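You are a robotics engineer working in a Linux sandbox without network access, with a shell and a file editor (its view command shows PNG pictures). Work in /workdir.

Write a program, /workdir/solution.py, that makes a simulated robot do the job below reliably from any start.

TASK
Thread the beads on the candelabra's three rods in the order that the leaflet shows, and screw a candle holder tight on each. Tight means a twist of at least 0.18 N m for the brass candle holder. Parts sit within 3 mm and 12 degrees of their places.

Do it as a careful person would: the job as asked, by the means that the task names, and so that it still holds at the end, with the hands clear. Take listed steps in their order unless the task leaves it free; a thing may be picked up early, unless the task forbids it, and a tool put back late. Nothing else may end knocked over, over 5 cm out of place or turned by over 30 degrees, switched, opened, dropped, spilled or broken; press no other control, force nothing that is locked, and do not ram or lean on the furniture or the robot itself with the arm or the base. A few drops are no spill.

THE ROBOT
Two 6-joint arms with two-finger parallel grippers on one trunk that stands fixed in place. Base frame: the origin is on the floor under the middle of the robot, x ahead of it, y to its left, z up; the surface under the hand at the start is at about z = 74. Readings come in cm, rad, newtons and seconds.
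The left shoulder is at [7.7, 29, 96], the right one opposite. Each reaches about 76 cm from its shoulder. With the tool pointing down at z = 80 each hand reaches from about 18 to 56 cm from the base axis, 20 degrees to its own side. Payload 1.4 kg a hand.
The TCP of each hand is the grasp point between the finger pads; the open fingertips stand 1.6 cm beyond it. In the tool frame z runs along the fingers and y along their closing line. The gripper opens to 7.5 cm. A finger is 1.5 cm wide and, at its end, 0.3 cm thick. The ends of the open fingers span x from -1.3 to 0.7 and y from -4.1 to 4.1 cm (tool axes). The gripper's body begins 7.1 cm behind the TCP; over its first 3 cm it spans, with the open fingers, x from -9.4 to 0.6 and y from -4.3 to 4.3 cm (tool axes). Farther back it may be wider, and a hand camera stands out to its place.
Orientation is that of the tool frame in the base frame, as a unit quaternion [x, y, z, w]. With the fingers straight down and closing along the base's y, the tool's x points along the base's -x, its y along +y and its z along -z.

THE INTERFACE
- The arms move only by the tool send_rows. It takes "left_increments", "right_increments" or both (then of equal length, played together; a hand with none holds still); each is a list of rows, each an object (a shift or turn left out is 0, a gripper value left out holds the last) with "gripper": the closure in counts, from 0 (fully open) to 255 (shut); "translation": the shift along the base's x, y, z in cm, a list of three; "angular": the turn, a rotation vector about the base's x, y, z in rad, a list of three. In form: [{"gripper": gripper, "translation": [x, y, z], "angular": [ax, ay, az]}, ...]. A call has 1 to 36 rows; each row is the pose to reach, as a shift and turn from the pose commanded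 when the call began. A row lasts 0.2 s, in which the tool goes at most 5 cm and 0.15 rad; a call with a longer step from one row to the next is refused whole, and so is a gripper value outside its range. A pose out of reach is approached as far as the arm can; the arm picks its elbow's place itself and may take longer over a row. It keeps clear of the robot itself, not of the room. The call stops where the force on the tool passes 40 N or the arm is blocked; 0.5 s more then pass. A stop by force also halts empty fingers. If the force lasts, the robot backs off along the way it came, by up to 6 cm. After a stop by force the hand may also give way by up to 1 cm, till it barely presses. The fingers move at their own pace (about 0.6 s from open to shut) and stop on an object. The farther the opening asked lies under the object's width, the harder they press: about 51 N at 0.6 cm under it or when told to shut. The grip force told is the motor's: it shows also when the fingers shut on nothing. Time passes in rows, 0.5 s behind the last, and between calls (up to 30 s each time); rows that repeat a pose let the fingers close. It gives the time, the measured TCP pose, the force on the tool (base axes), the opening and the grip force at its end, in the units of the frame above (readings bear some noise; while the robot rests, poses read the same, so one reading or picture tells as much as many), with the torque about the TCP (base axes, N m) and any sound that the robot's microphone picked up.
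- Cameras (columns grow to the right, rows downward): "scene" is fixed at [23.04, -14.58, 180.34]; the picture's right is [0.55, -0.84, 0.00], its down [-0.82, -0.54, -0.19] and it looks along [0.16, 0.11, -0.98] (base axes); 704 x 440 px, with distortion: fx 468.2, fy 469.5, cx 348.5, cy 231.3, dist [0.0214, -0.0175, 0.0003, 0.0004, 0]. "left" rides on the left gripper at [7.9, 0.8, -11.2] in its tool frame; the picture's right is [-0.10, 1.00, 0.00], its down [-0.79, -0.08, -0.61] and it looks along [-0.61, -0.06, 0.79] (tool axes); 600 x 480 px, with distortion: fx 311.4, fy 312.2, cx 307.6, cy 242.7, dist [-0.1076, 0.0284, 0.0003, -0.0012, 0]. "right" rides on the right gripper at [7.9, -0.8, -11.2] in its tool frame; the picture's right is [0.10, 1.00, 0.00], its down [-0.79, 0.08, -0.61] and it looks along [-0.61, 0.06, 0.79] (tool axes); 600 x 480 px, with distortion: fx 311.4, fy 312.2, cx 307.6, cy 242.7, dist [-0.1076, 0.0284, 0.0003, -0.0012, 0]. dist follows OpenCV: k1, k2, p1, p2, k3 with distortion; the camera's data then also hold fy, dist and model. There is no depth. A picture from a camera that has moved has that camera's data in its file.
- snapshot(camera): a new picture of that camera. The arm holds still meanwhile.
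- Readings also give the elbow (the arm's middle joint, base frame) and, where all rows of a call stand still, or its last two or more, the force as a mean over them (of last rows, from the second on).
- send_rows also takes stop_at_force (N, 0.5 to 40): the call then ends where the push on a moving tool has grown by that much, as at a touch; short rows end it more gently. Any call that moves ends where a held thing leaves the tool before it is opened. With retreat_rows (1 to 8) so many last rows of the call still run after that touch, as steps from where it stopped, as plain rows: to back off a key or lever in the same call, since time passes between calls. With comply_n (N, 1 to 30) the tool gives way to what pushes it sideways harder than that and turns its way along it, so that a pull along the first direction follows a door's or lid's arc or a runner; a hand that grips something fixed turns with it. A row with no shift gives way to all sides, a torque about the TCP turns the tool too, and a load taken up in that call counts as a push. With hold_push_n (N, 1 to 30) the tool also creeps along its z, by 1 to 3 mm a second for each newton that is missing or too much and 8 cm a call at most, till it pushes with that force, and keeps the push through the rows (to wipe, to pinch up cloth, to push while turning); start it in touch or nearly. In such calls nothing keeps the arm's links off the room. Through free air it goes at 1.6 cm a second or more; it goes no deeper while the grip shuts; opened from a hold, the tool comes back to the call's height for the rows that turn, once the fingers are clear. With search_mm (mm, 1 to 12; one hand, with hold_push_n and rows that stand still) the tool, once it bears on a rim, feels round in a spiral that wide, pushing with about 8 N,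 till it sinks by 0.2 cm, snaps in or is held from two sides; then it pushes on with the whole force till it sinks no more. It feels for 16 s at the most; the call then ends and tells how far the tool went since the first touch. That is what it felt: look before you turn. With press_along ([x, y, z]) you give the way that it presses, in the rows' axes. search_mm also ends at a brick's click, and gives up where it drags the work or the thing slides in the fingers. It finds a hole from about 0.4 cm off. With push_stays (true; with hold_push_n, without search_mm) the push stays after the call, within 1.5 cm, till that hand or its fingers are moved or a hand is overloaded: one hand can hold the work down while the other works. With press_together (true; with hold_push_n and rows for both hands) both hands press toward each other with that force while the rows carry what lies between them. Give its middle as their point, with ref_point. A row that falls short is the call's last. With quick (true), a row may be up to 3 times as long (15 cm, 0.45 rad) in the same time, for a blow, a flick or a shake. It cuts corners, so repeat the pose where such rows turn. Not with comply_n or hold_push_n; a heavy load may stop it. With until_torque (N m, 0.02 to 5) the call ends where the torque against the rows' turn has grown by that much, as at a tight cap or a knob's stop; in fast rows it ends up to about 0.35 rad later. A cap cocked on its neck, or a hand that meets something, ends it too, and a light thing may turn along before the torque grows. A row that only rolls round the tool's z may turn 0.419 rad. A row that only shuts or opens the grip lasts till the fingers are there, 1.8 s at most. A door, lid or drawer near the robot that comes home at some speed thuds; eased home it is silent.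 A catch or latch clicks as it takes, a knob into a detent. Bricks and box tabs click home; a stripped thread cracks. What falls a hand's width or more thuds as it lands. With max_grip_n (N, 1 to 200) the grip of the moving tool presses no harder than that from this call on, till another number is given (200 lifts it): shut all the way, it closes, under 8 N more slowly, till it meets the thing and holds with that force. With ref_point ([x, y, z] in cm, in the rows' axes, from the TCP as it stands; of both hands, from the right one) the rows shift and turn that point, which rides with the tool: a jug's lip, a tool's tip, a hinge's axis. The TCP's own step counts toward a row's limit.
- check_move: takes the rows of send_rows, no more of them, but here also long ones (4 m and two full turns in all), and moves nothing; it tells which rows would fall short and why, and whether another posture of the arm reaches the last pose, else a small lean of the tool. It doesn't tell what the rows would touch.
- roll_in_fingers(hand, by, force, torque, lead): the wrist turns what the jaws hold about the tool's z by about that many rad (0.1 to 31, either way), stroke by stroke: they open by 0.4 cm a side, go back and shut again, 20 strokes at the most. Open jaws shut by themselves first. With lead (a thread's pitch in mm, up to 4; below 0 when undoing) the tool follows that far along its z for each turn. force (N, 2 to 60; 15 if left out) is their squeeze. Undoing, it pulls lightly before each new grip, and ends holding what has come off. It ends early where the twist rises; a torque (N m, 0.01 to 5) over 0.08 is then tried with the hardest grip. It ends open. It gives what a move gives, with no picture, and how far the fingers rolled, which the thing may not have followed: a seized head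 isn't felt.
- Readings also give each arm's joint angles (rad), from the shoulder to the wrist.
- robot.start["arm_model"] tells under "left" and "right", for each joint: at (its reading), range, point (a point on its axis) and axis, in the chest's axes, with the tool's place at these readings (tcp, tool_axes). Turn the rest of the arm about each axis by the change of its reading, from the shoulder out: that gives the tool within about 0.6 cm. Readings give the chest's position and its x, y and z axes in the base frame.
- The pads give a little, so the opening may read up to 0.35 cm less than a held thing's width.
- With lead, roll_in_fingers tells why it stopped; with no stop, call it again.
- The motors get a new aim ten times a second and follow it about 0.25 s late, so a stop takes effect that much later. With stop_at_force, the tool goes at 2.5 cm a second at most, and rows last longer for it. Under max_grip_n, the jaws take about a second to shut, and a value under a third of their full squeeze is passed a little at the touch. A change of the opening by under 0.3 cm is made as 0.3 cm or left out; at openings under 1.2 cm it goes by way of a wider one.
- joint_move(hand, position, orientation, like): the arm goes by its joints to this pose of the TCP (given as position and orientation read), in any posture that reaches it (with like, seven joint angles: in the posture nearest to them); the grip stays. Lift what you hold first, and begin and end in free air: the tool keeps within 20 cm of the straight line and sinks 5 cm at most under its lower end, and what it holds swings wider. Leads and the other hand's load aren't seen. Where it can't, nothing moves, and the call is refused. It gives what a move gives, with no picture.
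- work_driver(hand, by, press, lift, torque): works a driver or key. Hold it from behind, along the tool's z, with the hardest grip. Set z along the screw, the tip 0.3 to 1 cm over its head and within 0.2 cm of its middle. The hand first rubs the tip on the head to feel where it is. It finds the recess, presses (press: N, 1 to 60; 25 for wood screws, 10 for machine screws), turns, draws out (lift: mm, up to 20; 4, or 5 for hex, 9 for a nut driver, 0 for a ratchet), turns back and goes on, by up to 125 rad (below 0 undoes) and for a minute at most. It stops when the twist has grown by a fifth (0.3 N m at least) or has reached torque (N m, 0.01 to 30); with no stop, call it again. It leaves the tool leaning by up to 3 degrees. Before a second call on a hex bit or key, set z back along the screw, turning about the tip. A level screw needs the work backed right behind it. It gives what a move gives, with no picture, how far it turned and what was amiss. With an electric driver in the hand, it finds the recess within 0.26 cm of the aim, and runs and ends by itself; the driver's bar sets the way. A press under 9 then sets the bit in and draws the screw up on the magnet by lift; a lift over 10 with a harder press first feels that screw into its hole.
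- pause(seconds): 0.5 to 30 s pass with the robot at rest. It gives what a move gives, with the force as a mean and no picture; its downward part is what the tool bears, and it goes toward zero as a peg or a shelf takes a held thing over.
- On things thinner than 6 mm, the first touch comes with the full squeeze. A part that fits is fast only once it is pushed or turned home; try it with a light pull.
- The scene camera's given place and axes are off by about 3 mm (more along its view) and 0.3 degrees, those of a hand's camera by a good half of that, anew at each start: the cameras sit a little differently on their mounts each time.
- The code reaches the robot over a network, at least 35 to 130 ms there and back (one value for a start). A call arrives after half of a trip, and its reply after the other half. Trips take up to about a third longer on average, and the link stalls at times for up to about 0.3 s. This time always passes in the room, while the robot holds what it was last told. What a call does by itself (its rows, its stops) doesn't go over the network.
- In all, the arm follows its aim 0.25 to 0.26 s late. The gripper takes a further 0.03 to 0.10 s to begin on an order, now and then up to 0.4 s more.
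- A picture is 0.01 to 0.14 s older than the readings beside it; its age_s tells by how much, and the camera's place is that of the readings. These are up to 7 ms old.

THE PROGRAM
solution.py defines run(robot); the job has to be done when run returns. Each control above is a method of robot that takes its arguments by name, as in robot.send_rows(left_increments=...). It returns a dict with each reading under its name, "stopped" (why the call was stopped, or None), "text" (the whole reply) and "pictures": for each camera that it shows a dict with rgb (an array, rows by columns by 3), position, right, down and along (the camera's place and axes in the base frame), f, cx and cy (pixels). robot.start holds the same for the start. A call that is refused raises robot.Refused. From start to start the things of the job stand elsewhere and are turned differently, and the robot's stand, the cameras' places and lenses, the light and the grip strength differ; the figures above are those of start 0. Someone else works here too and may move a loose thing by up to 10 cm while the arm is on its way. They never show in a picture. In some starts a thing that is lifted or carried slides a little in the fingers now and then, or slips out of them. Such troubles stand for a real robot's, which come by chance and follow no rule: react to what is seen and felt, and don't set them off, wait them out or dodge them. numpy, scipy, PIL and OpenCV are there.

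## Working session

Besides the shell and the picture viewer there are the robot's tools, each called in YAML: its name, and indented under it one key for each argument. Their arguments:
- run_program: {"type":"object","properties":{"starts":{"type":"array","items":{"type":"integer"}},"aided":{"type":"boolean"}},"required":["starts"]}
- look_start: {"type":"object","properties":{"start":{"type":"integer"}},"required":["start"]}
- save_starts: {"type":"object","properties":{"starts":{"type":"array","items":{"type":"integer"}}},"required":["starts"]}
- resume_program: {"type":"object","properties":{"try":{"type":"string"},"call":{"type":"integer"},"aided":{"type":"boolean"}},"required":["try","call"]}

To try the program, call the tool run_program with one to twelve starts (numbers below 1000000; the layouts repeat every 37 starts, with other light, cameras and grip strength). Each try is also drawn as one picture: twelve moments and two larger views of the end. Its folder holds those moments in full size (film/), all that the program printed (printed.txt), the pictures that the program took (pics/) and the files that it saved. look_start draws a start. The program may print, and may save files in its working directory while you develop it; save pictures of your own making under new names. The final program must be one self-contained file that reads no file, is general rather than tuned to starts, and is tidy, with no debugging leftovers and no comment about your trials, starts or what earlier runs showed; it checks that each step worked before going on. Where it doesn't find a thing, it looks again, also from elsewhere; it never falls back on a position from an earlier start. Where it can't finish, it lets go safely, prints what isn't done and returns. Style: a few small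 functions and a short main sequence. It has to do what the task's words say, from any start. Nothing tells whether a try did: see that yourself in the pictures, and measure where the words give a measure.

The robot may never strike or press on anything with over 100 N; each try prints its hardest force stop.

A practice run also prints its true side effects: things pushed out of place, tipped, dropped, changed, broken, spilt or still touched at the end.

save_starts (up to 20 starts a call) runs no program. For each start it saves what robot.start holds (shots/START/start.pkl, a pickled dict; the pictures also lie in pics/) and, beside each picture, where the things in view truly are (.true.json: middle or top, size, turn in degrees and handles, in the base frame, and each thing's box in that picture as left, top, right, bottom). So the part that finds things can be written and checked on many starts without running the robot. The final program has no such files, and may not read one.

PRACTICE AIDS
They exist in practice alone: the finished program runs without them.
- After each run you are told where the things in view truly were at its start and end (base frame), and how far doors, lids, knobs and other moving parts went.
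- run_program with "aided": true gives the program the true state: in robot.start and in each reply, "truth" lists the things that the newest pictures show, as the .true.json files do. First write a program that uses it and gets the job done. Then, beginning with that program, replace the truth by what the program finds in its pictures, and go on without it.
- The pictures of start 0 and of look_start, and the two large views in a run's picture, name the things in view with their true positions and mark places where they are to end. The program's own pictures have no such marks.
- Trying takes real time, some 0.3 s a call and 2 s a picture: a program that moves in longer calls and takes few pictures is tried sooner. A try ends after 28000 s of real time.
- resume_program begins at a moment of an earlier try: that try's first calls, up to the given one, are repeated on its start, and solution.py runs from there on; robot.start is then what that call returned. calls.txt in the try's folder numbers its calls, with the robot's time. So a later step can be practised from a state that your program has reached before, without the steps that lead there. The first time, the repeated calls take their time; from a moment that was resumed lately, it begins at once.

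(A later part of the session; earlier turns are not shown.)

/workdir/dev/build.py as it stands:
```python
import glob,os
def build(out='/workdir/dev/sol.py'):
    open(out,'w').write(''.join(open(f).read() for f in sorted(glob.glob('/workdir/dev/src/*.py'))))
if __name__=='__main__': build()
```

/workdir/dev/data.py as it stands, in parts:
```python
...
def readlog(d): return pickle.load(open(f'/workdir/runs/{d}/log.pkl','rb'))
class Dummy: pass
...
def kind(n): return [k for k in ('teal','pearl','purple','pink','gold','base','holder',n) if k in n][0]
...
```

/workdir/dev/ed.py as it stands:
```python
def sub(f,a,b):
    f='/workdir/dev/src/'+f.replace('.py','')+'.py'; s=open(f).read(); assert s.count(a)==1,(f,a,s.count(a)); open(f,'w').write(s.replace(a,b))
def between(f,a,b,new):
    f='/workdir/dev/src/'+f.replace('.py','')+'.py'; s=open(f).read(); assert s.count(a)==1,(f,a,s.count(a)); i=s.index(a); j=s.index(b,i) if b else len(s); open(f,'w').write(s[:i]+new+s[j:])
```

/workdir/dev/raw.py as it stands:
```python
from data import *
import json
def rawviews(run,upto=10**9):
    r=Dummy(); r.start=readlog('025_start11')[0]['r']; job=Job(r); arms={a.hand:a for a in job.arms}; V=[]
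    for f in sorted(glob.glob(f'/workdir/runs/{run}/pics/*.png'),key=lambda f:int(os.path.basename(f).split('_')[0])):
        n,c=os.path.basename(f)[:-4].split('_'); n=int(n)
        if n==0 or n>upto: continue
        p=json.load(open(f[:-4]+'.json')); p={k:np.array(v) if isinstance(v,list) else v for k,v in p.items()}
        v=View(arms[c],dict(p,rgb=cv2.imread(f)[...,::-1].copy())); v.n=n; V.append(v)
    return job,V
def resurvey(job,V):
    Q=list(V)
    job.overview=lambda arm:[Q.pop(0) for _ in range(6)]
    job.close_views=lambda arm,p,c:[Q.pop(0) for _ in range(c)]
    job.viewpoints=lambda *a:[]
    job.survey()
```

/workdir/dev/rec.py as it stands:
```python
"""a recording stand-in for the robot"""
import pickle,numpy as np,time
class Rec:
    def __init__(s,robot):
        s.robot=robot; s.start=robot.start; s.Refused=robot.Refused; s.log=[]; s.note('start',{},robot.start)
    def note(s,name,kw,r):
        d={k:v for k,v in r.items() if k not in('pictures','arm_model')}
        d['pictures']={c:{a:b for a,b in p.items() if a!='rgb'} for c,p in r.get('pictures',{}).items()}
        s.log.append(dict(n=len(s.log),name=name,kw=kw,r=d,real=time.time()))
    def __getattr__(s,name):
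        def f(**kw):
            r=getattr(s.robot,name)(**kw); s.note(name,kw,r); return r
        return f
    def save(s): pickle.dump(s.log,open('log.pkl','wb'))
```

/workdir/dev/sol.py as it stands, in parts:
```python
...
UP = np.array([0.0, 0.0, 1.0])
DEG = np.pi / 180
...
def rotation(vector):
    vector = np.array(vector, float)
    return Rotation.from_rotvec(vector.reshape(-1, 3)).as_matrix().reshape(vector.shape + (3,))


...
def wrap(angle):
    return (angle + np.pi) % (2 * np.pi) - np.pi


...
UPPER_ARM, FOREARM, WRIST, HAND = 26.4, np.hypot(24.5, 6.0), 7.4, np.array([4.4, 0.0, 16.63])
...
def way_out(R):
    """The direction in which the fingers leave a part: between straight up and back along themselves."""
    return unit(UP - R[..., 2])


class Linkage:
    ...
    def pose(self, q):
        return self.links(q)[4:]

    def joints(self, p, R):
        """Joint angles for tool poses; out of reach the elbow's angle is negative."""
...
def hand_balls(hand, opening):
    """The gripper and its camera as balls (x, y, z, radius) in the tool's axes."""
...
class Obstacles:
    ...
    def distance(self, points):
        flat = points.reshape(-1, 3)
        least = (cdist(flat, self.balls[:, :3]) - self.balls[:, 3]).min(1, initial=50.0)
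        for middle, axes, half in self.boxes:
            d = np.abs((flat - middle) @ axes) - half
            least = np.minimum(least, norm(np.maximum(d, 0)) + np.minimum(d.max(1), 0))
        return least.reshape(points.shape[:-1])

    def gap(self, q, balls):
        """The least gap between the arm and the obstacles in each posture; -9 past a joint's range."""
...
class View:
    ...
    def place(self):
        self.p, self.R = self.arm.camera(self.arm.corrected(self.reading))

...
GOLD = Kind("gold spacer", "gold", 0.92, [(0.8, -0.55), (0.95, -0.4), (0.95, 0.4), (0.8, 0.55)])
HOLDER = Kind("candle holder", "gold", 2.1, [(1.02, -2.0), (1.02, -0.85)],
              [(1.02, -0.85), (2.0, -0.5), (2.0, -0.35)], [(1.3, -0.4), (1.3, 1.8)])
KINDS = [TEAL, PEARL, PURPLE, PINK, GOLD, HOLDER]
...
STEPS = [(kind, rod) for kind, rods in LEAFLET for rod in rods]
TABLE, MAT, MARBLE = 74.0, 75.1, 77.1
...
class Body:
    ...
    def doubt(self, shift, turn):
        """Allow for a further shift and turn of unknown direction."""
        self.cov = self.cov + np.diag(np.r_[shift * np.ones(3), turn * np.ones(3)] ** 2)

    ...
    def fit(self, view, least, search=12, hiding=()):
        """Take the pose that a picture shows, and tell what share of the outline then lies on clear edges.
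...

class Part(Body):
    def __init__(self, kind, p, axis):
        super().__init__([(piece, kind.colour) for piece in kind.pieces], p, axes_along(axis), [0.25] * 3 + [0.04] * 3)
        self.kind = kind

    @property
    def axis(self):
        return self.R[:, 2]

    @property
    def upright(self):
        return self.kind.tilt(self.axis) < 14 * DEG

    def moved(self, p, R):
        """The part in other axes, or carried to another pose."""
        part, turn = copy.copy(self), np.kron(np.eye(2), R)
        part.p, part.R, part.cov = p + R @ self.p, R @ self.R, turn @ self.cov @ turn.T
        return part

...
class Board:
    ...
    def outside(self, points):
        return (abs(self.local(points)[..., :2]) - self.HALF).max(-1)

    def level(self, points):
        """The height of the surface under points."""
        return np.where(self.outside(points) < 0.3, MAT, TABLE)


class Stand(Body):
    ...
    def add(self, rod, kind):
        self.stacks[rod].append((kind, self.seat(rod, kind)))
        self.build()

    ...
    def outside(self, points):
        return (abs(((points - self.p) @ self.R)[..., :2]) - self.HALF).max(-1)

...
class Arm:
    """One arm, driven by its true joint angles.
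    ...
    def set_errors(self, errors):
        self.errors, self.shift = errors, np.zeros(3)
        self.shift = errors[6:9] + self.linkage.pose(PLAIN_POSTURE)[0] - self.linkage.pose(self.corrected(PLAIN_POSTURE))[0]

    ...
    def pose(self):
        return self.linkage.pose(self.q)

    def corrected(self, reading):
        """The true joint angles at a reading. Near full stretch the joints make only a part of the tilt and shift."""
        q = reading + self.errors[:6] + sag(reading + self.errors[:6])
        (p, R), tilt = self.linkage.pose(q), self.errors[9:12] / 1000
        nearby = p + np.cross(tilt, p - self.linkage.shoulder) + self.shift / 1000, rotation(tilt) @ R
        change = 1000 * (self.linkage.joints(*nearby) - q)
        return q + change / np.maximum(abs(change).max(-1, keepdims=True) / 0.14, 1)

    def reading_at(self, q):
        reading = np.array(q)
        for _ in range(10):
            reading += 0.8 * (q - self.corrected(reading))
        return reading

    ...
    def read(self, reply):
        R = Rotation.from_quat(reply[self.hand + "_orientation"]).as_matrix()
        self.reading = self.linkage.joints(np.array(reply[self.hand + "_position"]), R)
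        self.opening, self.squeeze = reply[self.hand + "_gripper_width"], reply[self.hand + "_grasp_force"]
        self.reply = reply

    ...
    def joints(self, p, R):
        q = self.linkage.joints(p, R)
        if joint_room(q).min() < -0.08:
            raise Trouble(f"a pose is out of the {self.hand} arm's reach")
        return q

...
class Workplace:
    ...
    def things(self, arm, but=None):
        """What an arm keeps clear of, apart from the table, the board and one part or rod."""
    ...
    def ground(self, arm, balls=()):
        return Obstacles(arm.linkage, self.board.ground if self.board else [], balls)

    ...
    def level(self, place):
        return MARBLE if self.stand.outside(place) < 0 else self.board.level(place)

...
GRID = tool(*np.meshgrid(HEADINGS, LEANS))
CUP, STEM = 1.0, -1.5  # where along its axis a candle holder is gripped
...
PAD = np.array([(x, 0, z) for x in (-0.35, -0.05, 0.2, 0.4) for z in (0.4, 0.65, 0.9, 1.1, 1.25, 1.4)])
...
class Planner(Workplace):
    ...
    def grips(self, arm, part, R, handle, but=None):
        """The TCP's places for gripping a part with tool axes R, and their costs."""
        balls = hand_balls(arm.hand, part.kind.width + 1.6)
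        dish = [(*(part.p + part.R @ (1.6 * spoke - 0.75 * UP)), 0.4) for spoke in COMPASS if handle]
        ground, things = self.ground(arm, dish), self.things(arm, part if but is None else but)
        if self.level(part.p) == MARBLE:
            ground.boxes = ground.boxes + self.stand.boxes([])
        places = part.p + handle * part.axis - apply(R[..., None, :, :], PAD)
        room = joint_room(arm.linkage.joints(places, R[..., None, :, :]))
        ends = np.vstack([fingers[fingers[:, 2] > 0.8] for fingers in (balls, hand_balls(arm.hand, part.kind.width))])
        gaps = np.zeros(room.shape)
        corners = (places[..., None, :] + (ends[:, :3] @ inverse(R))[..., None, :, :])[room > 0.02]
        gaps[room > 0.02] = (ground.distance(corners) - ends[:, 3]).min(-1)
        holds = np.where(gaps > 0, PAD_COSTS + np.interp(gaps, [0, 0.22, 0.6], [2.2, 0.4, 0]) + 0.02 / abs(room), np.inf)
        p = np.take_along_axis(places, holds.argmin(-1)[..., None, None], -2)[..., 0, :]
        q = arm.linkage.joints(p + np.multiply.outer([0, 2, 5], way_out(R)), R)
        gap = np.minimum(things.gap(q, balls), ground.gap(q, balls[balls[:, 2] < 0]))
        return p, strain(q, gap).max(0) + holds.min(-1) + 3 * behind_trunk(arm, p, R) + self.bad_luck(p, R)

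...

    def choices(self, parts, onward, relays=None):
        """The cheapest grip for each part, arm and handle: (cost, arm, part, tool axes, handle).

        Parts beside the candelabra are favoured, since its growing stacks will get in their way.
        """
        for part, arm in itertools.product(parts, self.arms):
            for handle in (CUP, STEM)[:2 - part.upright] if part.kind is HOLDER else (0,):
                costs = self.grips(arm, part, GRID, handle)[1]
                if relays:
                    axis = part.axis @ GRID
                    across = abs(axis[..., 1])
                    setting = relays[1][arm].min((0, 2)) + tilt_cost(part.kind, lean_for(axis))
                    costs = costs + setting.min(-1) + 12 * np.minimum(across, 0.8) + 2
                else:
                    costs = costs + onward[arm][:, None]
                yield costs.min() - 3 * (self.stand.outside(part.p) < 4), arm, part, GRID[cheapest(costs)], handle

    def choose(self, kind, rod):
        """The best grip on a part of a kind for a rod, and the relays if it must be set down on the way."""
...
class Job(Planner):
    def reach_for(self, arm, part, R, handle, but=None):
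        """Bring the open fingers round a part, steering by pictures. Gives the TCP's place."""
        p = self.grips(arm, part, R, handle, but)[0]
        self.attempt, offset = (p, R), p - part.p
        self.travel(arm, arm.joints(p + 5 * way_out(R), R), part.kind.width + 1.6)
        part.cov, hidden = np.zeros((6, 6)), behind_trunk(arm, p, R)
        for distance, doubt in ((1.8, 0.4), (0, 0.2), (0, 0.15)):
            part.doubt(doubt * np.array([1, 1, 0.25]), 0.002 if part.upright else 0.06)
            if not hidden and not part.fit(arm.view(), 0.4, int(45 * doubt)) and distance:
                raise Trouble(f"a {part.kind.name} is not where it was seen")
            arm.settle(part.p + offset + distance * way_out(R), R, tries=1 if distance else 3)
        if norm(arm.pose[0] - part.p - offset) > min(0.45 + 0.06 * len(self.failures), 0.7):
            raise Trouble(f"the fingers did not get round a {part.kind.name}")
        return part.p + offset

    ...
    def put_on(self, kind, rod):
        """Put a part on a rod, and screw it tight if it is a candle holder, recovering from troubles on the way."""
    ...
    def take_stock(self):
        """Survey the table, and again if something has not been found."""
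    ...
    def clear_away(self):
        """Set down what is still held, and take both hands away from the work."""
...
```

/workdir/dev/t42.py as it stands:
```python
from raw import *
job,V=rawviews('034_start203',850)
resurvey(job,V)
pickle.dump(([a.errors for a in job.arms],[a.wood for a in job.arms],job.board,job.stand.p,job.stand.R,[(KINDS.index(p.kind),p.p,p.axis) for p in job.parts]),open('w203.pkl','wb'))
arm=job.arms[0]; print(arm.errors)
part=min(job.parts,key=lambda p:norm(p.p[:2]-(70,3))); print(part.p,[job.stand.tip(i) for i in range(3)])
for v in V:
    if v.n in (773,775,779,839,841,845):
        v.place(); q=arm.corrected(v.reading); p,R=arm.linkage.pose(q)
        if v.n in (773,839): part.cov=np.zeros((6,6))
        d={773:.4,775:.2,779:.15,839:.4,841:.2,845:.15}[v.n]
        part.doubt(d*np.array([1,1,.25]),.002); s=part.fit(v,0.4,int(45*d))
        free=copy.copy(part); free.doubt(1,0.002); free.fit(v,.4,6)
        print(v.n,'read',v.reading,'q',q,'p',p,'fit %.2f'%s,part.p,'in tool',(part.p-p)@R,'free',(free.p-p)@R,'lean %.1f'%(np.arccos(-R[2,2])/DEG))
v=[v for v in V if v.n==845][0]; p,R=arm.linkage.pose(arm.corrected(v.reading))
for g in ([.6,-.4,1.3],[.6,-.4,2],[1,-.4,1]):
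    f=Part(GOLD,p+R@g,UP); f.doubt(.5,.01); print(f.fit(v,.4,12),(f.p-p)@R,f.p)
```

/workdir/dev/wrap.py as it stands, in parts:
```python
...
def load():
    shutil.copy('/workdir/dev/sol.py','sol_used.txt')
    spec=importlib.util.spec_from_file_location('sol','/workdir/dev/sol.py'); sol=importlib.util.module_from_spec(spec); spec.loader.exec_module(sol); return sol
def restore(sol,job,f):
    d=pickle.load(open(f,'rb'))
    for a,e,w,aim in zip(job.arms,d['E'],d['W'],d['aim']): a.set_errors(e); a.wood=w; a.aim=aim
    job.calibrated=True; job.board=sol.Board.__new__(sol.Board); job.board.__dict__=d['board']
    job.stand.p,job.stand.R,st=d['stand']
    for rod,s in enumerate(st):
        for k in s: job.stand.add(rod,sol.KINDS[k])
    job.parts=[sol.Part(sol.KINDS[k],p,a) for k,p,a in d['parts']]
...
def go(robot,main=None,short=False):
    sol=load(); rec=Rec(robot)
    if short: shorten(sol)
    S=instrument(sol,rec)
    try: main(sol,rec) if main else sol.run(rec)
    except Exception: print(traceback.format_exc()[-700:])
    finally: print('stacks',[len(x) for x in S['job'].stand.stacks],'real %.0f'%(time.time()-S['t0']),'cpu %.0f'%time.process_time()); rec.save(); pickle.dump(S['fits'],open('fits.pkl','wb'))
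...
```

```bash
cd /workdir/dev && cat > t45.py <<'E'
from data import *
import wrap as W
for run,a,b in (('028_start55',786,794),('028_start55',806,814),('028_start92',797,805),('028_start92',813,821),('033_start55',783,792)):
    L=readlog(run); r=Dummy(); r.start=L[0]['r']; job=Job(r)
    f=max(f for f in glob.glob(f'/workdir/runs/{run}/state_*') if int(f[-8:-4])<=a); W.restore(sol,job,f); arm=job.arms[0]
    F=pickle.load(open(f'/workdir/runs/{run}/fits.pkl','rb'))
    p,R=arm.linkage.pose(arm.aim); print(run,'shift',arm.shift,arm.errors[9:12])
    for n in range(int(f[-8:-4]),b):
        e=L[n]; rows=e['kw'].get('left_increments')
        if rows:
            p,R=p+rows[-1]['translation'],rotation(rows[-1]['angular'])@R
            if n>=a:
                arm.read(e['r']); part=[x for x in F if x['n']<n and x['name']=='gold'][-1]['p']
                print(n,'aim',arm.linkage.joints(p,R),'read',arm.reading,'tool',((part-arm.pose[0])@arm.pose[1]).round(2),'z %.2f'%arm.pose[0][2],'F',e['r']['left_ft_force'])
E
python3 t45.py
```

```text
028_start55 shift [-0.73 -0.13 -0.04] [-0.   -0.02  0.  ]
787 aim [-0.32  1.47  0.23  0.35 -0.37 -0.3 ] read [-0.32  1.47  0.21  0.36 -0.37 -0.29] tool [ 0.49 -0.13  1.53] z 76.74 F [-11.6, 3.5, 2.5]
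788 aim [-0.32  1.48  0.23  0.35 -0.38 -0.29] read [-0.31  1.49  0.18  0.37 -0.38 -0.29] tool [ 0.42 -0.21  1.38] z 76.60 F [-6.2, 1.7, 1.4]
789 aim [-0.32  1.47  0.25  0.34 -0.38 -0.29] read [-0.31  1.47  0.23  0.33 -0.37 -0.29] tool [ 0.48 -0.27  1.39] z 76.64 F [11.1, -2.5, -2.0]
791 aim [-0.32  1.45  0.31  0.33 -0.38 -0.29] read [-0.31  1.45  0.28  0.31 -0.37 -0.29] tool [ 0.78 -0.41  1.46] z 76.89 F [12.6, -2.9, -1.9]
792 aim [-0.32  1.45  0.3   0.35 -0.38 -0.28] read [-0.32  1.44  0.3   0.3  -0.37 -0.29] tool [ 0.71 -0.29  1.58] z 76.90 F [9.7, -1.5, -0.3]
793 aim [-0.32  1.46  0.28  0.38 -0.39 -0.28] read [-0.32  1.44  0.29  0.3  -0.37 -0.28] tool [ 0.7 -0.3  1.6] z 76.91 F [9.8, -0.9, -1.4]
028_start55 shift [-0.73 -0.13 -0.04] [-0.   -0.02  0.  ]
807 aim [-0.35  1.43  0.33  0.26 -0.25 -0.18] read [-0.34  1.43  0.32  0.26 -0.26 -0.18] tool [ 0.74 -0.08  1.34] z 76.93 F [-12.5, 5.2, 2.4]
808 aim [-0.35  1.44  0.34  0.26 -0.25 -0.18] read [-0.34  1.43  0.33  0.25 -0.25 -0.18] tool [ 0.89 -0.09  1.29] z 77.02 F [11.2, -3.1, -1.3]
809 aim [-0.35  1.44  0.34  0.28 -0.25 -0.18] read [-0.34  1.43  0.33  0.25 -0.25 -0.18] tool [ 0.73 -0.11  1.25] z 76.87 F [-11.7, 5.3, 3.1]
811 aim [-0.35  1.44  0.36  0.28 -0.25 -0.19] read [-0.34  1.42  0.35  0.23 -0.25 -0.18] tool [ 0.99 -0.13  1.32] z 77.00 F [-5.0, 2.4, 2.6]
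812 aim [-0.35  1.45  0.35  0.3  -0.26 -0.18] read [-0.34  1.43  0.32  0.26 -0.26 -0.18] tool [ 0.85 -0.12  1.24] z 76.84 F [-2.9, 0.5, 2.8]
813 aim [-0.34  1.43  0.39  0.29 -0.26 -0.18] read [-0.34  1.41  0.36  0.22 -0.25 -0.18] tool [ 1.05 -0.14  1.37] z 77.07 F [11.7, -3.7, 0.8]
028_start92 shift [-0.61 -0.07 -0.01] [-0.   -0.02  0.  ]
798 aim [-0.34  1.46  0.28  0.29 -0.26 -0.19] read [-0.34  1.45  0.29  0.28 -0.26 -0.18] tool [ 0.73 -0.34  1.46] z 76.95 F [-4.3, 2.1, 2.3]
799 aim [-0.35  1.47  0.28  0.29 -0.25 -0.18] read [-0.34  1.46  0.27  0.28 -0.25 -0.18] tool [ 0.72 -0.28  1.18] z 76.78 F [-4.9, 2.0, 1.8]
800 aim [-0.35  1.46  0.31  0.28 -0.26 -0.18] read [-0.34  1.44  0.31  0.24 -0.26 -0.18] tool [ 0.82 -0.27  1.24] z 76.89 F [-12.0, 4.7, 2.9]
802 aim [-0.35  1.45  0.32  0.31 -0.25 -0.17] read [-0.34  1.44  0.3   0.26 -0.24 -0.18] tool [ 0.68 -0.46  1.26] z 76.88 F [-11.6, 5.7, 4.0]
803 aim [-0.36  1.45  0.34  0.31 -0.26 -0.17] read [-0.34  1.43  0.32  0.25 -0.24 -0.18] tool [ 0.71 -0.41  1.32] z 76.94 F [-2.7, 2.5, 1.4]
804 aim [-0.36  1.45  0.33  0.33 -0.27 -0.17] read [-0.34  1.44  0.31  0.27 -0.24 -0.17] tool [ 0.6  -0.31  1.35] z 76.87 F [-10.1, 6.3, 5.0]
028_start92 shift [-0.61 -0.07 -0.01] [-0.   -0.02  0.  ]
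814 aim [-0.35  1.47  0.27  0.29 -0.25 -0.18] read [-0.34  1.44  0.3   0.26 -0.26 -0.18] tool [ 0.94 -0.19  1.37] z 77.09 F [11.7, -3.3, -1.2]
815 aim [-0.35  1.47  0.27  0.31 -0.25 -0.18] read [-0.34  1.46  0.27  0.29 -0.25 -0.18] tool [ 0.65 -0.19  1.23] z 76.78 F [-11.2, 4.4, 3.8]
816 aim [-0.35  1.47  0.29  0.3  -0.26 -0.18] read [-0.34  1.46  0.27  0.28 -0.25 -0.18] tool [ 0.71 -0.19  1.17] z 76.80 F [1.4, -0.4, 1.1]
818 aim [-0.35  1.44  0.35  0.28 -0.26 -0.18] read [-0.34  1.43  0.34  0.23 -0.25 -0.18] tool [ 0.96 -0.25  1.22] z 76.89 F [-7.3, 2.9, 2.2]
819 aim [-0.35  1.45  0.34  0.31 -0.26 -0.18] read [-0.34  1.43  0.32  0.25 -0.25 -0.18] tool [ 0.88 -0.2   1.33] z 76.89 F [-9.2, 4.4, 3.8]
820 aim [-0.35  1.45  0.35  0.32 -0.26 -0.18] read [-0.35  1.42  0.35  0.23 -0.25 -0.18] tool [ 1.   -0.16  1.4 ] z 77.03 F [14.1, -4.5, -0.8]
033_start55 shift [-0.49 -0.13  0.04] [ 0.   -0.02  0.  ]
784 aim [-0.32  1.53  0.11  0.42 -0.37 -0.28] read [-0.32  1.51  0.13  0.41 -0.38 -0.29] tool [ 0.37 -0.11  1.61] z 76.85 F [-0.8, 0.7, 1.9]
785 aim [-0.32  1.54  0.11  0.42 -0.37 -0.28] read [-0.32  1.53  0.1   0.41 -0.37 -0.29] tool [ 0.27 -0.22  1.25] z 76.55 F [-2.3, 1.1, 2.0]
786 aim [-0.32  1.52  0.13  0.41 -0.37 -0.28] read [-0.32  1.5   0.17  0.36 -0.36 -0.28] tool [ 0.41 -0.37  1.52] z 76.82 F [5.0, -0.8, -0.3]
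788 aim [-0.33  1.53  0.1   0.45 -0.38 -0.28] read [-0.32  1.51  0.13  0.42 -0.36 -0.29] tool [ 0.41 -0.09  1.58] z 76.93 F [-3.2, 1.4, 1.0]
789 aim [-0.33  1.54  0.11  0.43 -0.39 -0.28] read [-0.32  1.52  0.12  0.41 -0.38 -0.28] tool [ 0.49 -0.06  1.39] z 76.87 F [2.4, -0.2, 0.6]
790 aim [-0.33  1.53  0.13  0.43 -0.38 -0.28] read [-0.32  1.51  0.14  0.39 -0.37 -0.28] tool [ 0.53 -0.13  1.44] z 76.93 F [-2.9, 1.4, 2.6]
791 aim [-0.33  1.53  0.13  0.43 -0.38 -0.28] read [-0.32  1.49  0.19  0.35 -0.37 -0.28] tool [ 0.27 -0.17  1.46] z 76.73 F [2.3, -1.0, 0.3]
```

```bash
cd /workdir/dev && cp -r src src_033 && cat > e36.py <<'E'
from ed import sub,between
sub('e_arm','''Near full stretch the joints make only a part of the tilt and shift."""''','''Near full stretch the elbow makes only a part of the shift."""''')
sub('e_arm','''        return q + change / np.maximum(abs(change).max(-1, keepdims=True) / 0.14, 1)
''','''        return q + change - (change[..., 2:3] - np.clip(change[..., 2:3], -0.14, 0.14)) * FOLDING
''')
sub('a_core','''JOINT_RANGE = ''','''FOLDING = np.array([0, -FOREARM, UPPER_ARM + FOREARM, -UPPER_ARM, 0, 0]) / (UPPER_ARM + FOREARM)  # only shortens the arm
JOINT_RANGE = ''')
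E
python3 e36.py && python3 build.py && cat > t46.py <<'E'
from data import *
import wrap as W, sol_033
new=Arm.corrected
for run in ('028_start55','028_start92','033_start55','028_start129'):
    arms,V,L=load(run); r=Dummy(); r.start=L[0]['r']; job=Job(r); job.arms=list(arms.values())
    W.restore(sol,job,sorted(glob.glob(f'/workdir/runs/{run}/state_*'))[0]); arm=job.arms[0]
    F=[x for x in pickle.load(open(f'/workdir/runs/{run}/fits.pkl','rb')) if x['name']=='gold' and x['p'][0]>69][:9]
    for x in F:
        v=[v for v in V if v.n==x['n']][0]
        Arm.corrected=sol_033.Arm.corrected; v.place(); p,R=arm.linkage.pose(arm.corrected(v.reading))
        f=Part(GOLD,x['p'],UP); f.doubt(.5,.01); s=f.fit(v,.4,12); t=(f.p-p)@R
        Arm.corrected=new; p,R=arm.linkage.pose(arm.corrected(v.reading))
        print(run,x['n'],'elbow %.2f fit %.2f'%(v.reading[2],s),'old',f.p,'new',p+R@t)
q=np.array([[-.3,1.5,b,.35,-.3,-.3] for b in np.arange(0.1,0.7,.05)]); print(np.c_[q[:,2],arm.reading_at(q),abs(arm.corrected(arm.reading_at(q))-q).max(1)])
E
python3 t46.py; python3 t42.py | tail -5
```

```text
028_start55 784 elbow 0.51 fit 0.90 old [69.78  3.69 75.48] new [69.78  3.69 75.48]
028_start55 786 elbow 0.33 fit 0.93 old [69.73  3.68 75.41] new [69.76  3.66 75.52]
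028_start55 790 elbow 0.24 fit 0.92 old [69.56  3.52 75.17] new [69.69  3.44 75.64]
028_start55 804 elbow 0.63 fit 0.90 old [69.78  3.36 75.47] new [69.78  3.36 75.47]
028_start55 806 elbow 0.48 fit 0.89 old [69.59  3.47 75.53] new [69.59  3.47 75.53]
028_start55 810 elbow 0.33 fit 0.94 old [69.55  3.49 75.39] new [69.57  3.48 75.47]
028_start55 822 elbow 0.67 fit 0.87 old [69.64  3.49 75.51] new [69.64  3.49 75.51]
028_start55 824 elbow 0.48 fit 0.87 old [69.55  3.55 75.56] new [69.55  3.55 75.56]
028_start55 828 elbow 0.32 fit 0.86 old [69.63  3.44 75.39] new [69.67  3.41 75.55]
028_start92 795 elbow 0.64 fit 0.92 old [70.03  3.41 75.46] new [70.03  3.41 75.46]
028_start92 797 elbow 0.43 fit 0.96 old [69.72  3.44 75.49] new [69.72  3.44 75.49]
028_start92 801 elbow 0.32 fit 0.87 old [69.69  3.14 75.44] new [69.69  3.14 75.44]
028_start92 811 elbow 0.65 fit 0.85 old [70.02  3.22 75.4 ] new [70.02  3.22 75.4 ]
028_start92 813 elbow 0.46 fit 0.88 old [69.62  3.36 75.5 ] new [69.62  3.36 75.5 ]
028_start92 817 elbow 0.28 fit 0.92 old [69.59  3.28 75.38] new [69.61  3.26 75.46]
028_start92 831 elbow 0.55 fit 0.84 old [69.69  3.31 75.51] new [69.69  3.31 75.51]
028_start92 833 elbow 0.32 fit 0.91 old [69.58  3.41 75.49] new [69.58  3.41 75.49]
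028_start92 837 elbow 0.19 fit 0.79 old [69.63  3.23 75.18] new [69.77  3.14 75.7 ]
033_start55 781 elbow 0.56 fit 0.95 old [70.14  3.21 75.58] new [70.14  3.21 75.58]
033_start55 783 elbow 0.29 fit 0.96 old [69.84  3.38 75.58] new [69.84  3.38 75.58]
033_start55 787 elbow 0.19 fit 0.92 old [69.68  3.01 75.63] new [69.73  2.98 75.83]
028_start129 867 elbow 0.55 fit 0.95 old [69.91  3.65 75.43] new [69.91  3.65 75.43]
028_start129 869 elbow 0.32 fit 0.89 old [69.82  3.74 75.43] new [69.82  3.74 75.43]
028_start129 873 elbow 0.16 fit 0.76 old [69.41  3.42 75.46] new [69.56  3.35 76.02]
[[ 0.1  -0.3   1.57 -0.05  0.44 -0.31 -0.29  0.  ]
 [ 0.15 -0.3   1.57  0.    0.44 -0.31 -0.29  0.  ]
 [ 0.2  -0.3   1.57  0.05  0.44 -0.31 -0.29  0.  ]
 [ 0.25 -0.3   1.57  0.1   0.44 -0.31 -0.29  0.  ]
 [ 0.3  -0.3   1.57  0.15  0.44 -0.31 -0.29  0.  ]
 [ 0.35 -0.3   1.57  0.2   0.44 -0.31 -0.29  0.  ]
 [ 0.4  -0.3   1.57  0.25  0.44 -0.31 -0.29  0.  ]
 [ 0.45 -0.3   1.56  0.31  0.44 -0.31 -0.29  0.  ]
 [ 0.5  -0.3   1.55  0.39  0.43 -0.31 -0.29  0.  ]
 [ 0.55 -0.3   1.54  0.45  0.42 -0.31 -0.29  0.  ]
 [ 0.6  -0.3   1.54  0.51  0.42 -0.31 -0.29  0.  ]
 [ 0.65 -0.3   1.53  0.57  0.41 -0.31 -0.29  0.  ]]
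841 read [-0.307  1.404  0.316  0.342 -0.385 -0.293] q [-0.307  1.335  0.461  0.246 -0.376 -0.306] p [68.594  5.061 78.118] fit 0.82 [70.019  3.685 75.546] in tool [0.841 0.039 3.136] free [0.877 0.039 3.061] lean 52.6
845 read [-0.316  1.534  0.076  0.44  -0.374 -0.291] q [-0.315  1.461  0.23   0.34  -0.366 -0.303] p [69.635  4.292 77.575] fit 0.00 [70.019  3.685 75.546] in tool [ 1.197 -0.175  1.78 ] free [ 1.197 -0.175  1.78 ] lean 53.0
0.8458333 [ 0.684 -0.585  1.749] [69.927  3.191 75.97 ]
0.89275694 [ 0.649 -0.593  1.813] [69.973  3.135 75.96 ]
0.9160161 [ 0.716 -0.577  1.692] [69.887  3.243 75.979]
```

```bash
cd /workdir/dev && cat > e37.py <<'E'
from ed import sub,between
import glob
f=[x for x in glob.glob('src/*.py') if 'class Part(Body)' in open(x).read()][0][4:]
sub(f,'''class Part(Body):
    def __init__''','''class Part(Body):
    hemmed_in = False

    def __init__''')
sub(f,'''    def moved(self, p, R):''','''    @property
    def opening(self):
        """How wide the fingers open to get round the part."""
        return self.kind.width + (0.8 if self.hemmed_in else 1.6)

    def moved(self, p, R):''')
sub('g_plan','hand_balls(arm.hand, part.kind.width + 1.6)','hand_balls(arm.hand, part.opening)')
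sub('h_job','R), part.kind.width + 1.6)','R), part.opening)')
sub('g_plan','''    def choices(self, parts, onward, relays=None):
        """The cheapest grip for each part, arm and handle: (cost, arm, part, tool axes, handle).

        Parts beside the candelabra are favoured, since its growing stacks will get in their way.
        """
        for part, arm in itertools.product(parts, self.arms):
''','''    def urgency(self, part):
        """Parts beside the candelabra go before its stacks grow, most of all those that leave the fingers little room."""
        part.hemmed_in, handle = False, CUP * (part.kind is HOLDER)
        if self.stand.outside(part.p) > 4:
            return 0
        part.hemmed_in = min(self.grips(arm, part, GRID, handle)[1].min() for arm in self.arms) > 10
        return 16 if part.hemmed_in else 3

    def choices(self, parts, onward, relays=None):
        """The cheapest grip for each part, arm and handle: (cost, arm, part, tool axes, handle)."""
        for (part, urgency), arm in itertools.product(zip(parts, map(self.urgency, parts)), self.arms):
''')
sub('g_plan','costs.min() - 3 * (self.stand.outside(part.p) < 4)','costs.min() - urgency')
E
python3 e37.py && python3 build.py && cat > t47.py <<'E'
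from data import *
import wrap as W
seen=set()
for d in sorted(glob.glob('/workdir/runs/0[23]*_start*'),reverse=True):
    run=os.path.basename(d); S=sorted(glob.glob(d+'/state_*')); lay=int(run.split('start')[1])%37
    if not S or int(S[0][-8:-4])>120 or (lay in seen and lay!=18): continue
    r=Dummy(); r.start=readlog(run)[0]['r']; w=Job(r)
    try: W.restore(sol,w,S[0])
    except Exception as e: print(run,e); continue
    seen.add(lay); out=[]
    for p in w.parts:
        if w.stand.outside(p.p)<4:
            h=CUP*(p.kind is HOLDER); c0=min(w.grips(a,p,GRID,h)[1].min() for a in w.arms); u=w.urgency(p); c1=min(w.grips(a,p,GRID,h)[1].min() for a in w.arms)
            if c0>5: out.append('%s%s %.1f>%.1f'%(p.kind.name[:4],p.p[:2].round(0),c0,c1))
    if out: print(run,lay,*out)
    if lay==18:
        (c,a,p,R,h),rel=w.choose(GOLD,0); print('   first',round(c,1),a.hand,p.p,'heading %.0f'%(np.arctan2(-R[0,1],R[1,1])/DEG),rel is not None)
print(len(seen))
E
python3 t47.py
```

```text
033_start55 18 gold[70.  3.] 27.3>22.2
   first 3.6 left [44.53  5.81 75.65] heading -7 False
028_start92 18 gold[70.  3.] 26.9>22.0
   first 3.6 left [44.44  5.84 75.65] heading -7 False
028_start55 18 gold[70.  3.] 19.0>11.8
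   first -3.0 left [69.78  3.42 75.65] heading -38 False
028_start129 18 gold[70.  4.] 26.3>20.2
   first 3.6 left [44.4   5.78 75.65] heading -7 False
025_start18 18 gold[70.  3.] 27.0>24.5
   first 3.5 left [44.39  5.72 75.65] heading -7 False
022_start18 18 gold[70.  3.] 26.5>23.3
   first 3.6 left [44.51  5.71 75.65] heading -7 FalseTraceback (most recent call last):
  File "/workdir/dev/t47.py", line 13, in <module>
    h=CUP*(p.kind is HOLDER); c0=min(w.grips(a,p,GRID,h)[1].min() for a in w.arms); u=w.urgency(p); c1=min(w.grips(a,p,GRID,h)[1].min() for a in w.arms)
                                 ~~~^^^^^^^^^^^^^^^^^^^^^^^^^^^^^^^^^^^^^^^^^^^^^^
  File "/workdir/dev/t47.py", line 13, in <genexpr>
    h=CUP*(p.kind is HOLDER); c0=min(w.grips(a,p,GRID,h)[1].min() for a in w.arms); u=w.urgency(p); c1=min(w.grips(a,p,GRID,h)[1].min() for a in w.arms)
                                     ~~~~~~~^^^^^^^^^^^^
  File "/workdir/dev/sol.py", line 1208, in grips
    return p, strain(q, gap).max(0) + holds.min(-1) + 3 * behind_trunk(arm, p, R) + self.bad_luck(p, R)
                                                          ~~~~~~~~~~~~^^^^^^^^^^^
  File "/workdir/dev/sol.py", line 1161, in behind_trunk
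    sight = p + apply(R, np.linspace(UP, arm.mount[0], 15).reshape(15, *[1] * (R.ndim - 2), 3))
                                         ^^^^^^^^^
  File "/workdir/dev/sol.py", line 895, in mount
    return place + self.errors[12:], rotation(turn)
           ~~~~~~^~~~~~~~~~~~~~~~~~
ValueError: operands could not be broadcast together with shapes (3,) (2,) 
```

```bash
cd /workdir/dev && cat > e38.py <<'E'
from ed import sub,between
sub('g_plan','''        if self.level(part.p) == MARBLE:
            ground.boxes''','''        if part.hemmed_in or self.level(part.p) == MARBLE:
            ground.boxes''')
sub('g_plan','''        ends = np.vstack([fingers[fingers[:, 2] > 0.8] for fingers in (balls, hand_balls(arm.hand, part.kind.width))])
''','''        fingers = np.vstack([balls, hand_balls(arm.hand, part.kind.width)])
        ends = fingers[fingers[:, 2] > (-1.5 if part.hemmed_in else 0.8)]
''')
sub('g_plan','(ground.distance(corners) - ends[:, 3]).min(-1)','(ground.distance(corners) - np.minimum(ends[:, 3], 0.21)).min(-1)')
E
python3 e38.py && python3 build.py && cat > t47.py <<'E'
from data import *
import wrap as W
seen=set()
def report(run,lay,w):
    out=[]
    for p in w.parts:
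        if w.stand.outside(p.p)<4:
            h=CUP*(p.kind is HOLDER); c0=min(w.grips(a,p,GRID,h)[1].min() for a in w.arms); u=w.urgency(p); c1=min(w.grips(a,p,GRID,h)[1].min() for a in w.arms)
            if c0>5: out.append('%s%s %.1f>%.1f'%(p.kind.name[:4],p.p[:2].round(0),c0,c1))
    if out: print(run,lay,*out)
    if lay==18:
        (c,a,p,R,h),rel=w.choose(GOLD,0); t=w.grips(a,p,R,0)[0]; q=a.linkage.joints(t+np.multiply.outer([0,2,5],way_out(R)),R)
        print('   first',round(c,1),a.hand,p.p,'heading %.0f'%(np.arctan2(-R[0,1],R[1,1])/DEG),rel is not None,'pad',(p.p-t)@R,'elbow %.2f/%.2f'%(q[0,2],a.reading_at(q[0])[2]),'gap',w.things(a,p).gap(q,hand_balls(a.hand,p.opening)))
for d in sorted(glob.glob('/workdir/runs/02[2-9]_start*')+glob.glob('/workdir/runs/03?_start*'),reverse=True):
    run=os.path.basename(d); S=sorted(glob.glob(d+'/state_*')); lay=int(run.split('start')[1])%37
    if not S or int(S[0][-8:-4])>120 or (lay in seen and lay!=18): continue
    r=Dummy(); r.start=readlog(run)[0]['r']; w=Job(r)
    try: W.restore(sol,w,S[0])
    except Exception as e: print(run,e); continue
    seen.add(lay); report(run,lay,w)
w=Job(r); E,_,w.board,w.stand.p,w.stand.R,P=pickle.load(open('w203.pkl','rb'))
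for a,e in zip(w.arms,E): a.set_errors(e)
w.parts=[Part(KINDS[k],p,a) for k,p,a in P]; report('203',18,w)
print(len(seen))
E
python3 t47.py
```

```text
033_start55 18 gold[70.  3.] 27.3>21.1
   first 3.6 left [44.53  5.81 75.65] heading -7 False pad [ 0.2  -0.    1.25] elbow 1.92/1.89 gap [7.29 7.93 8.68]
028_start92 18 gold[70.  3.] 26.9>16.1
   first 1.3 left [69.92  3.38 75.65] heading -30 False pad [0.4 0.  1.1] elbow 0.44/0.29 gap [0.02 0.49 0.55]
028_start55 18 gold[70.  3.] 19.0>11.8
   first -3.0 left [69.78  3.42 75.65] heading -38 False pad [0.2  0.   1.25] elbow 0.43/0.29 gap [0.13 0.62 1.96]
028_start129 18 gold[70.  4.] 26.3>20.2
   first 3.6 left [44.4   5.78 75.65] heading -7 False pad [ 0.2  -0.    1.25] elbow 1.93/1.91 gap [7.28 7.93 8.55]
025_start18 18 gold[70.  3.] 27.0>16.2
   first 1.4 left [69.89  3.26 75.65] heading -30 False pad [0.4 0.  1.1] elbow 0.44/0.29 gap [0.02 0.37 0.43]
022_start18 18 gold[70.  3.] 26.5>15.1
   first 0.3 left [69.94  3.32 75.65] heading -30 False pad [0.4 0.  1.1] elbow 0.43/0.29 gap [0.04 0.44 0.5 ]
203 18 gold[70.  3.] 27.5>20.7
   first 3.6 left [44.53  5.87 75.65] heading -7 False pad [ 0.2  -0.    1.25] elbow 1.93/1.89 gap [7.24 7.88 8.68]
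35
```

```bash
cd /workdir/dev && cat > e39.py <<'E'
from ed import sub,between
sub('g_plan','''        if part.hemmed_in or self.level(part.p) == MARBLE:
            ground.boxes''','''        if self.level(part.p) == MARBLE:
            ground.boxes''')
sub('g_plan','''        fingers = np.vstack([balls, hand_balls(arm.hand, part.kind.width)])
        ends = fingers[fingers[:, 2] > (-1.5 if part.hemmed_in else 0.8)]
''','''        ends = np.vstack([fingers[fingers[:, 2] > 0.8] for fingers in (balls, hand_balls(arm.hand, part.kind.width))])
''')
sub('g_plan','(ground.distance(corners) - np.minimum(ends[:, 3], 0.21)).min(-1)','(ground.distance(corners) - ends[:, 3]).min(-1)')
sub('g_plan','''        p = np.take_along_axis(places''','''        holds += 3 * part.hemmed_in * (PAD[:, 2] > 1.1)  # the fingers may be held up short, so aim deeper
        p = np.take_along_axis(places''')
sub('g_plan','return 16 if','return 22 if')
E
python3 e39.py && python3 build.py && python3 t47.py && cat > ../solution.py <<'E'
import sys
sys.path.insert(0,'/workdir/dev')
import wrap
def main(sol,rec):
    job=sol.Job(rec); job.take_stock()
    for s in sol.STEPS[:3]:
        job.put_on(*s)
        if not any(p.p[0]>68 for p in job.parts): break
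    job.clear_away()
def run(robot): wrap.go(robot,main,True)
E
```

```text
033_start55 18 gold[70.  3.] 27.3>22.5
   first 1.7 left [69.68  3.42 75.65] heading -30 False pad [0.4 0.  1.1] elbow 0.48/0.38 gap [-0.15  0.43  0.52]
028_start92 18 gold[70.  3.] 26.9>16.1
   first -4.7 left [69.92  3.38 75.65] heading -30 False pad [0.4 0.  1.1] elbow 0.44/0.29 gap [0.02 0.49 0.55]
028_start55 18 gold[70.  3.] 19.0>8.4
   first -12.4 left [69.78  3.42 75.65] heading -38 False pad [0.4 0.  1.1] elbow 0.39/0.25 gap [0.22 0.75 1.86]
028_start129 18 gold[70.  4.] 26.3>18.0
   first -2.8 left [69.61  3.63 75.65] heading -38 False pad [0.4 0.  1.1] elbow 0.43/0.30 gap [-0.03  0.63  1.55]
025_start18 18 gold[70.  3.] 27.0>16.2
   first -4.6 left [69.89  3.26 75.65] heading -30 False pad [0.4 0.  1.1] elbow 0.44/0.29 gap [0.02 0.37 0.43]
022_start18 18 gold[70.  3.] 26.5>15.1
   first -5.7 left [69.94  3.32 75.65] heading -30 False pad [0.4 0.  1.1] elbow 0.43/0.29 gap [0.04 0.44 0.5 ]
203 18 gold[70.  3.] 27.5>24.6
   first 3.6 left [44.53  5.87 75.65] heading -7 False pad [ 0.2  -0.    1.25] elbow 1.93/1.89 gap [7.24 7.88 8.68]
35
```

```bash
cd /workdir/dev && python3 - <<'E'
from ed import sub
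sub('g_plan','return 22 if','return 27 if')
E
python3 build.py; cat ../solution.py
```

```text
import sys
sys.path.insert(0,'/workdir/dev')
import wrap
def main(sol,rec):
    job=sol.Job(rec); job.take_stock()
    for s in sol.STEPS[:3]:
        job.put_on(*s)
        if not any(p.p[0]>68 for p in job.parts): break
    job.clear_away()
def run(robot): wrap.go(robot,main,True)
```

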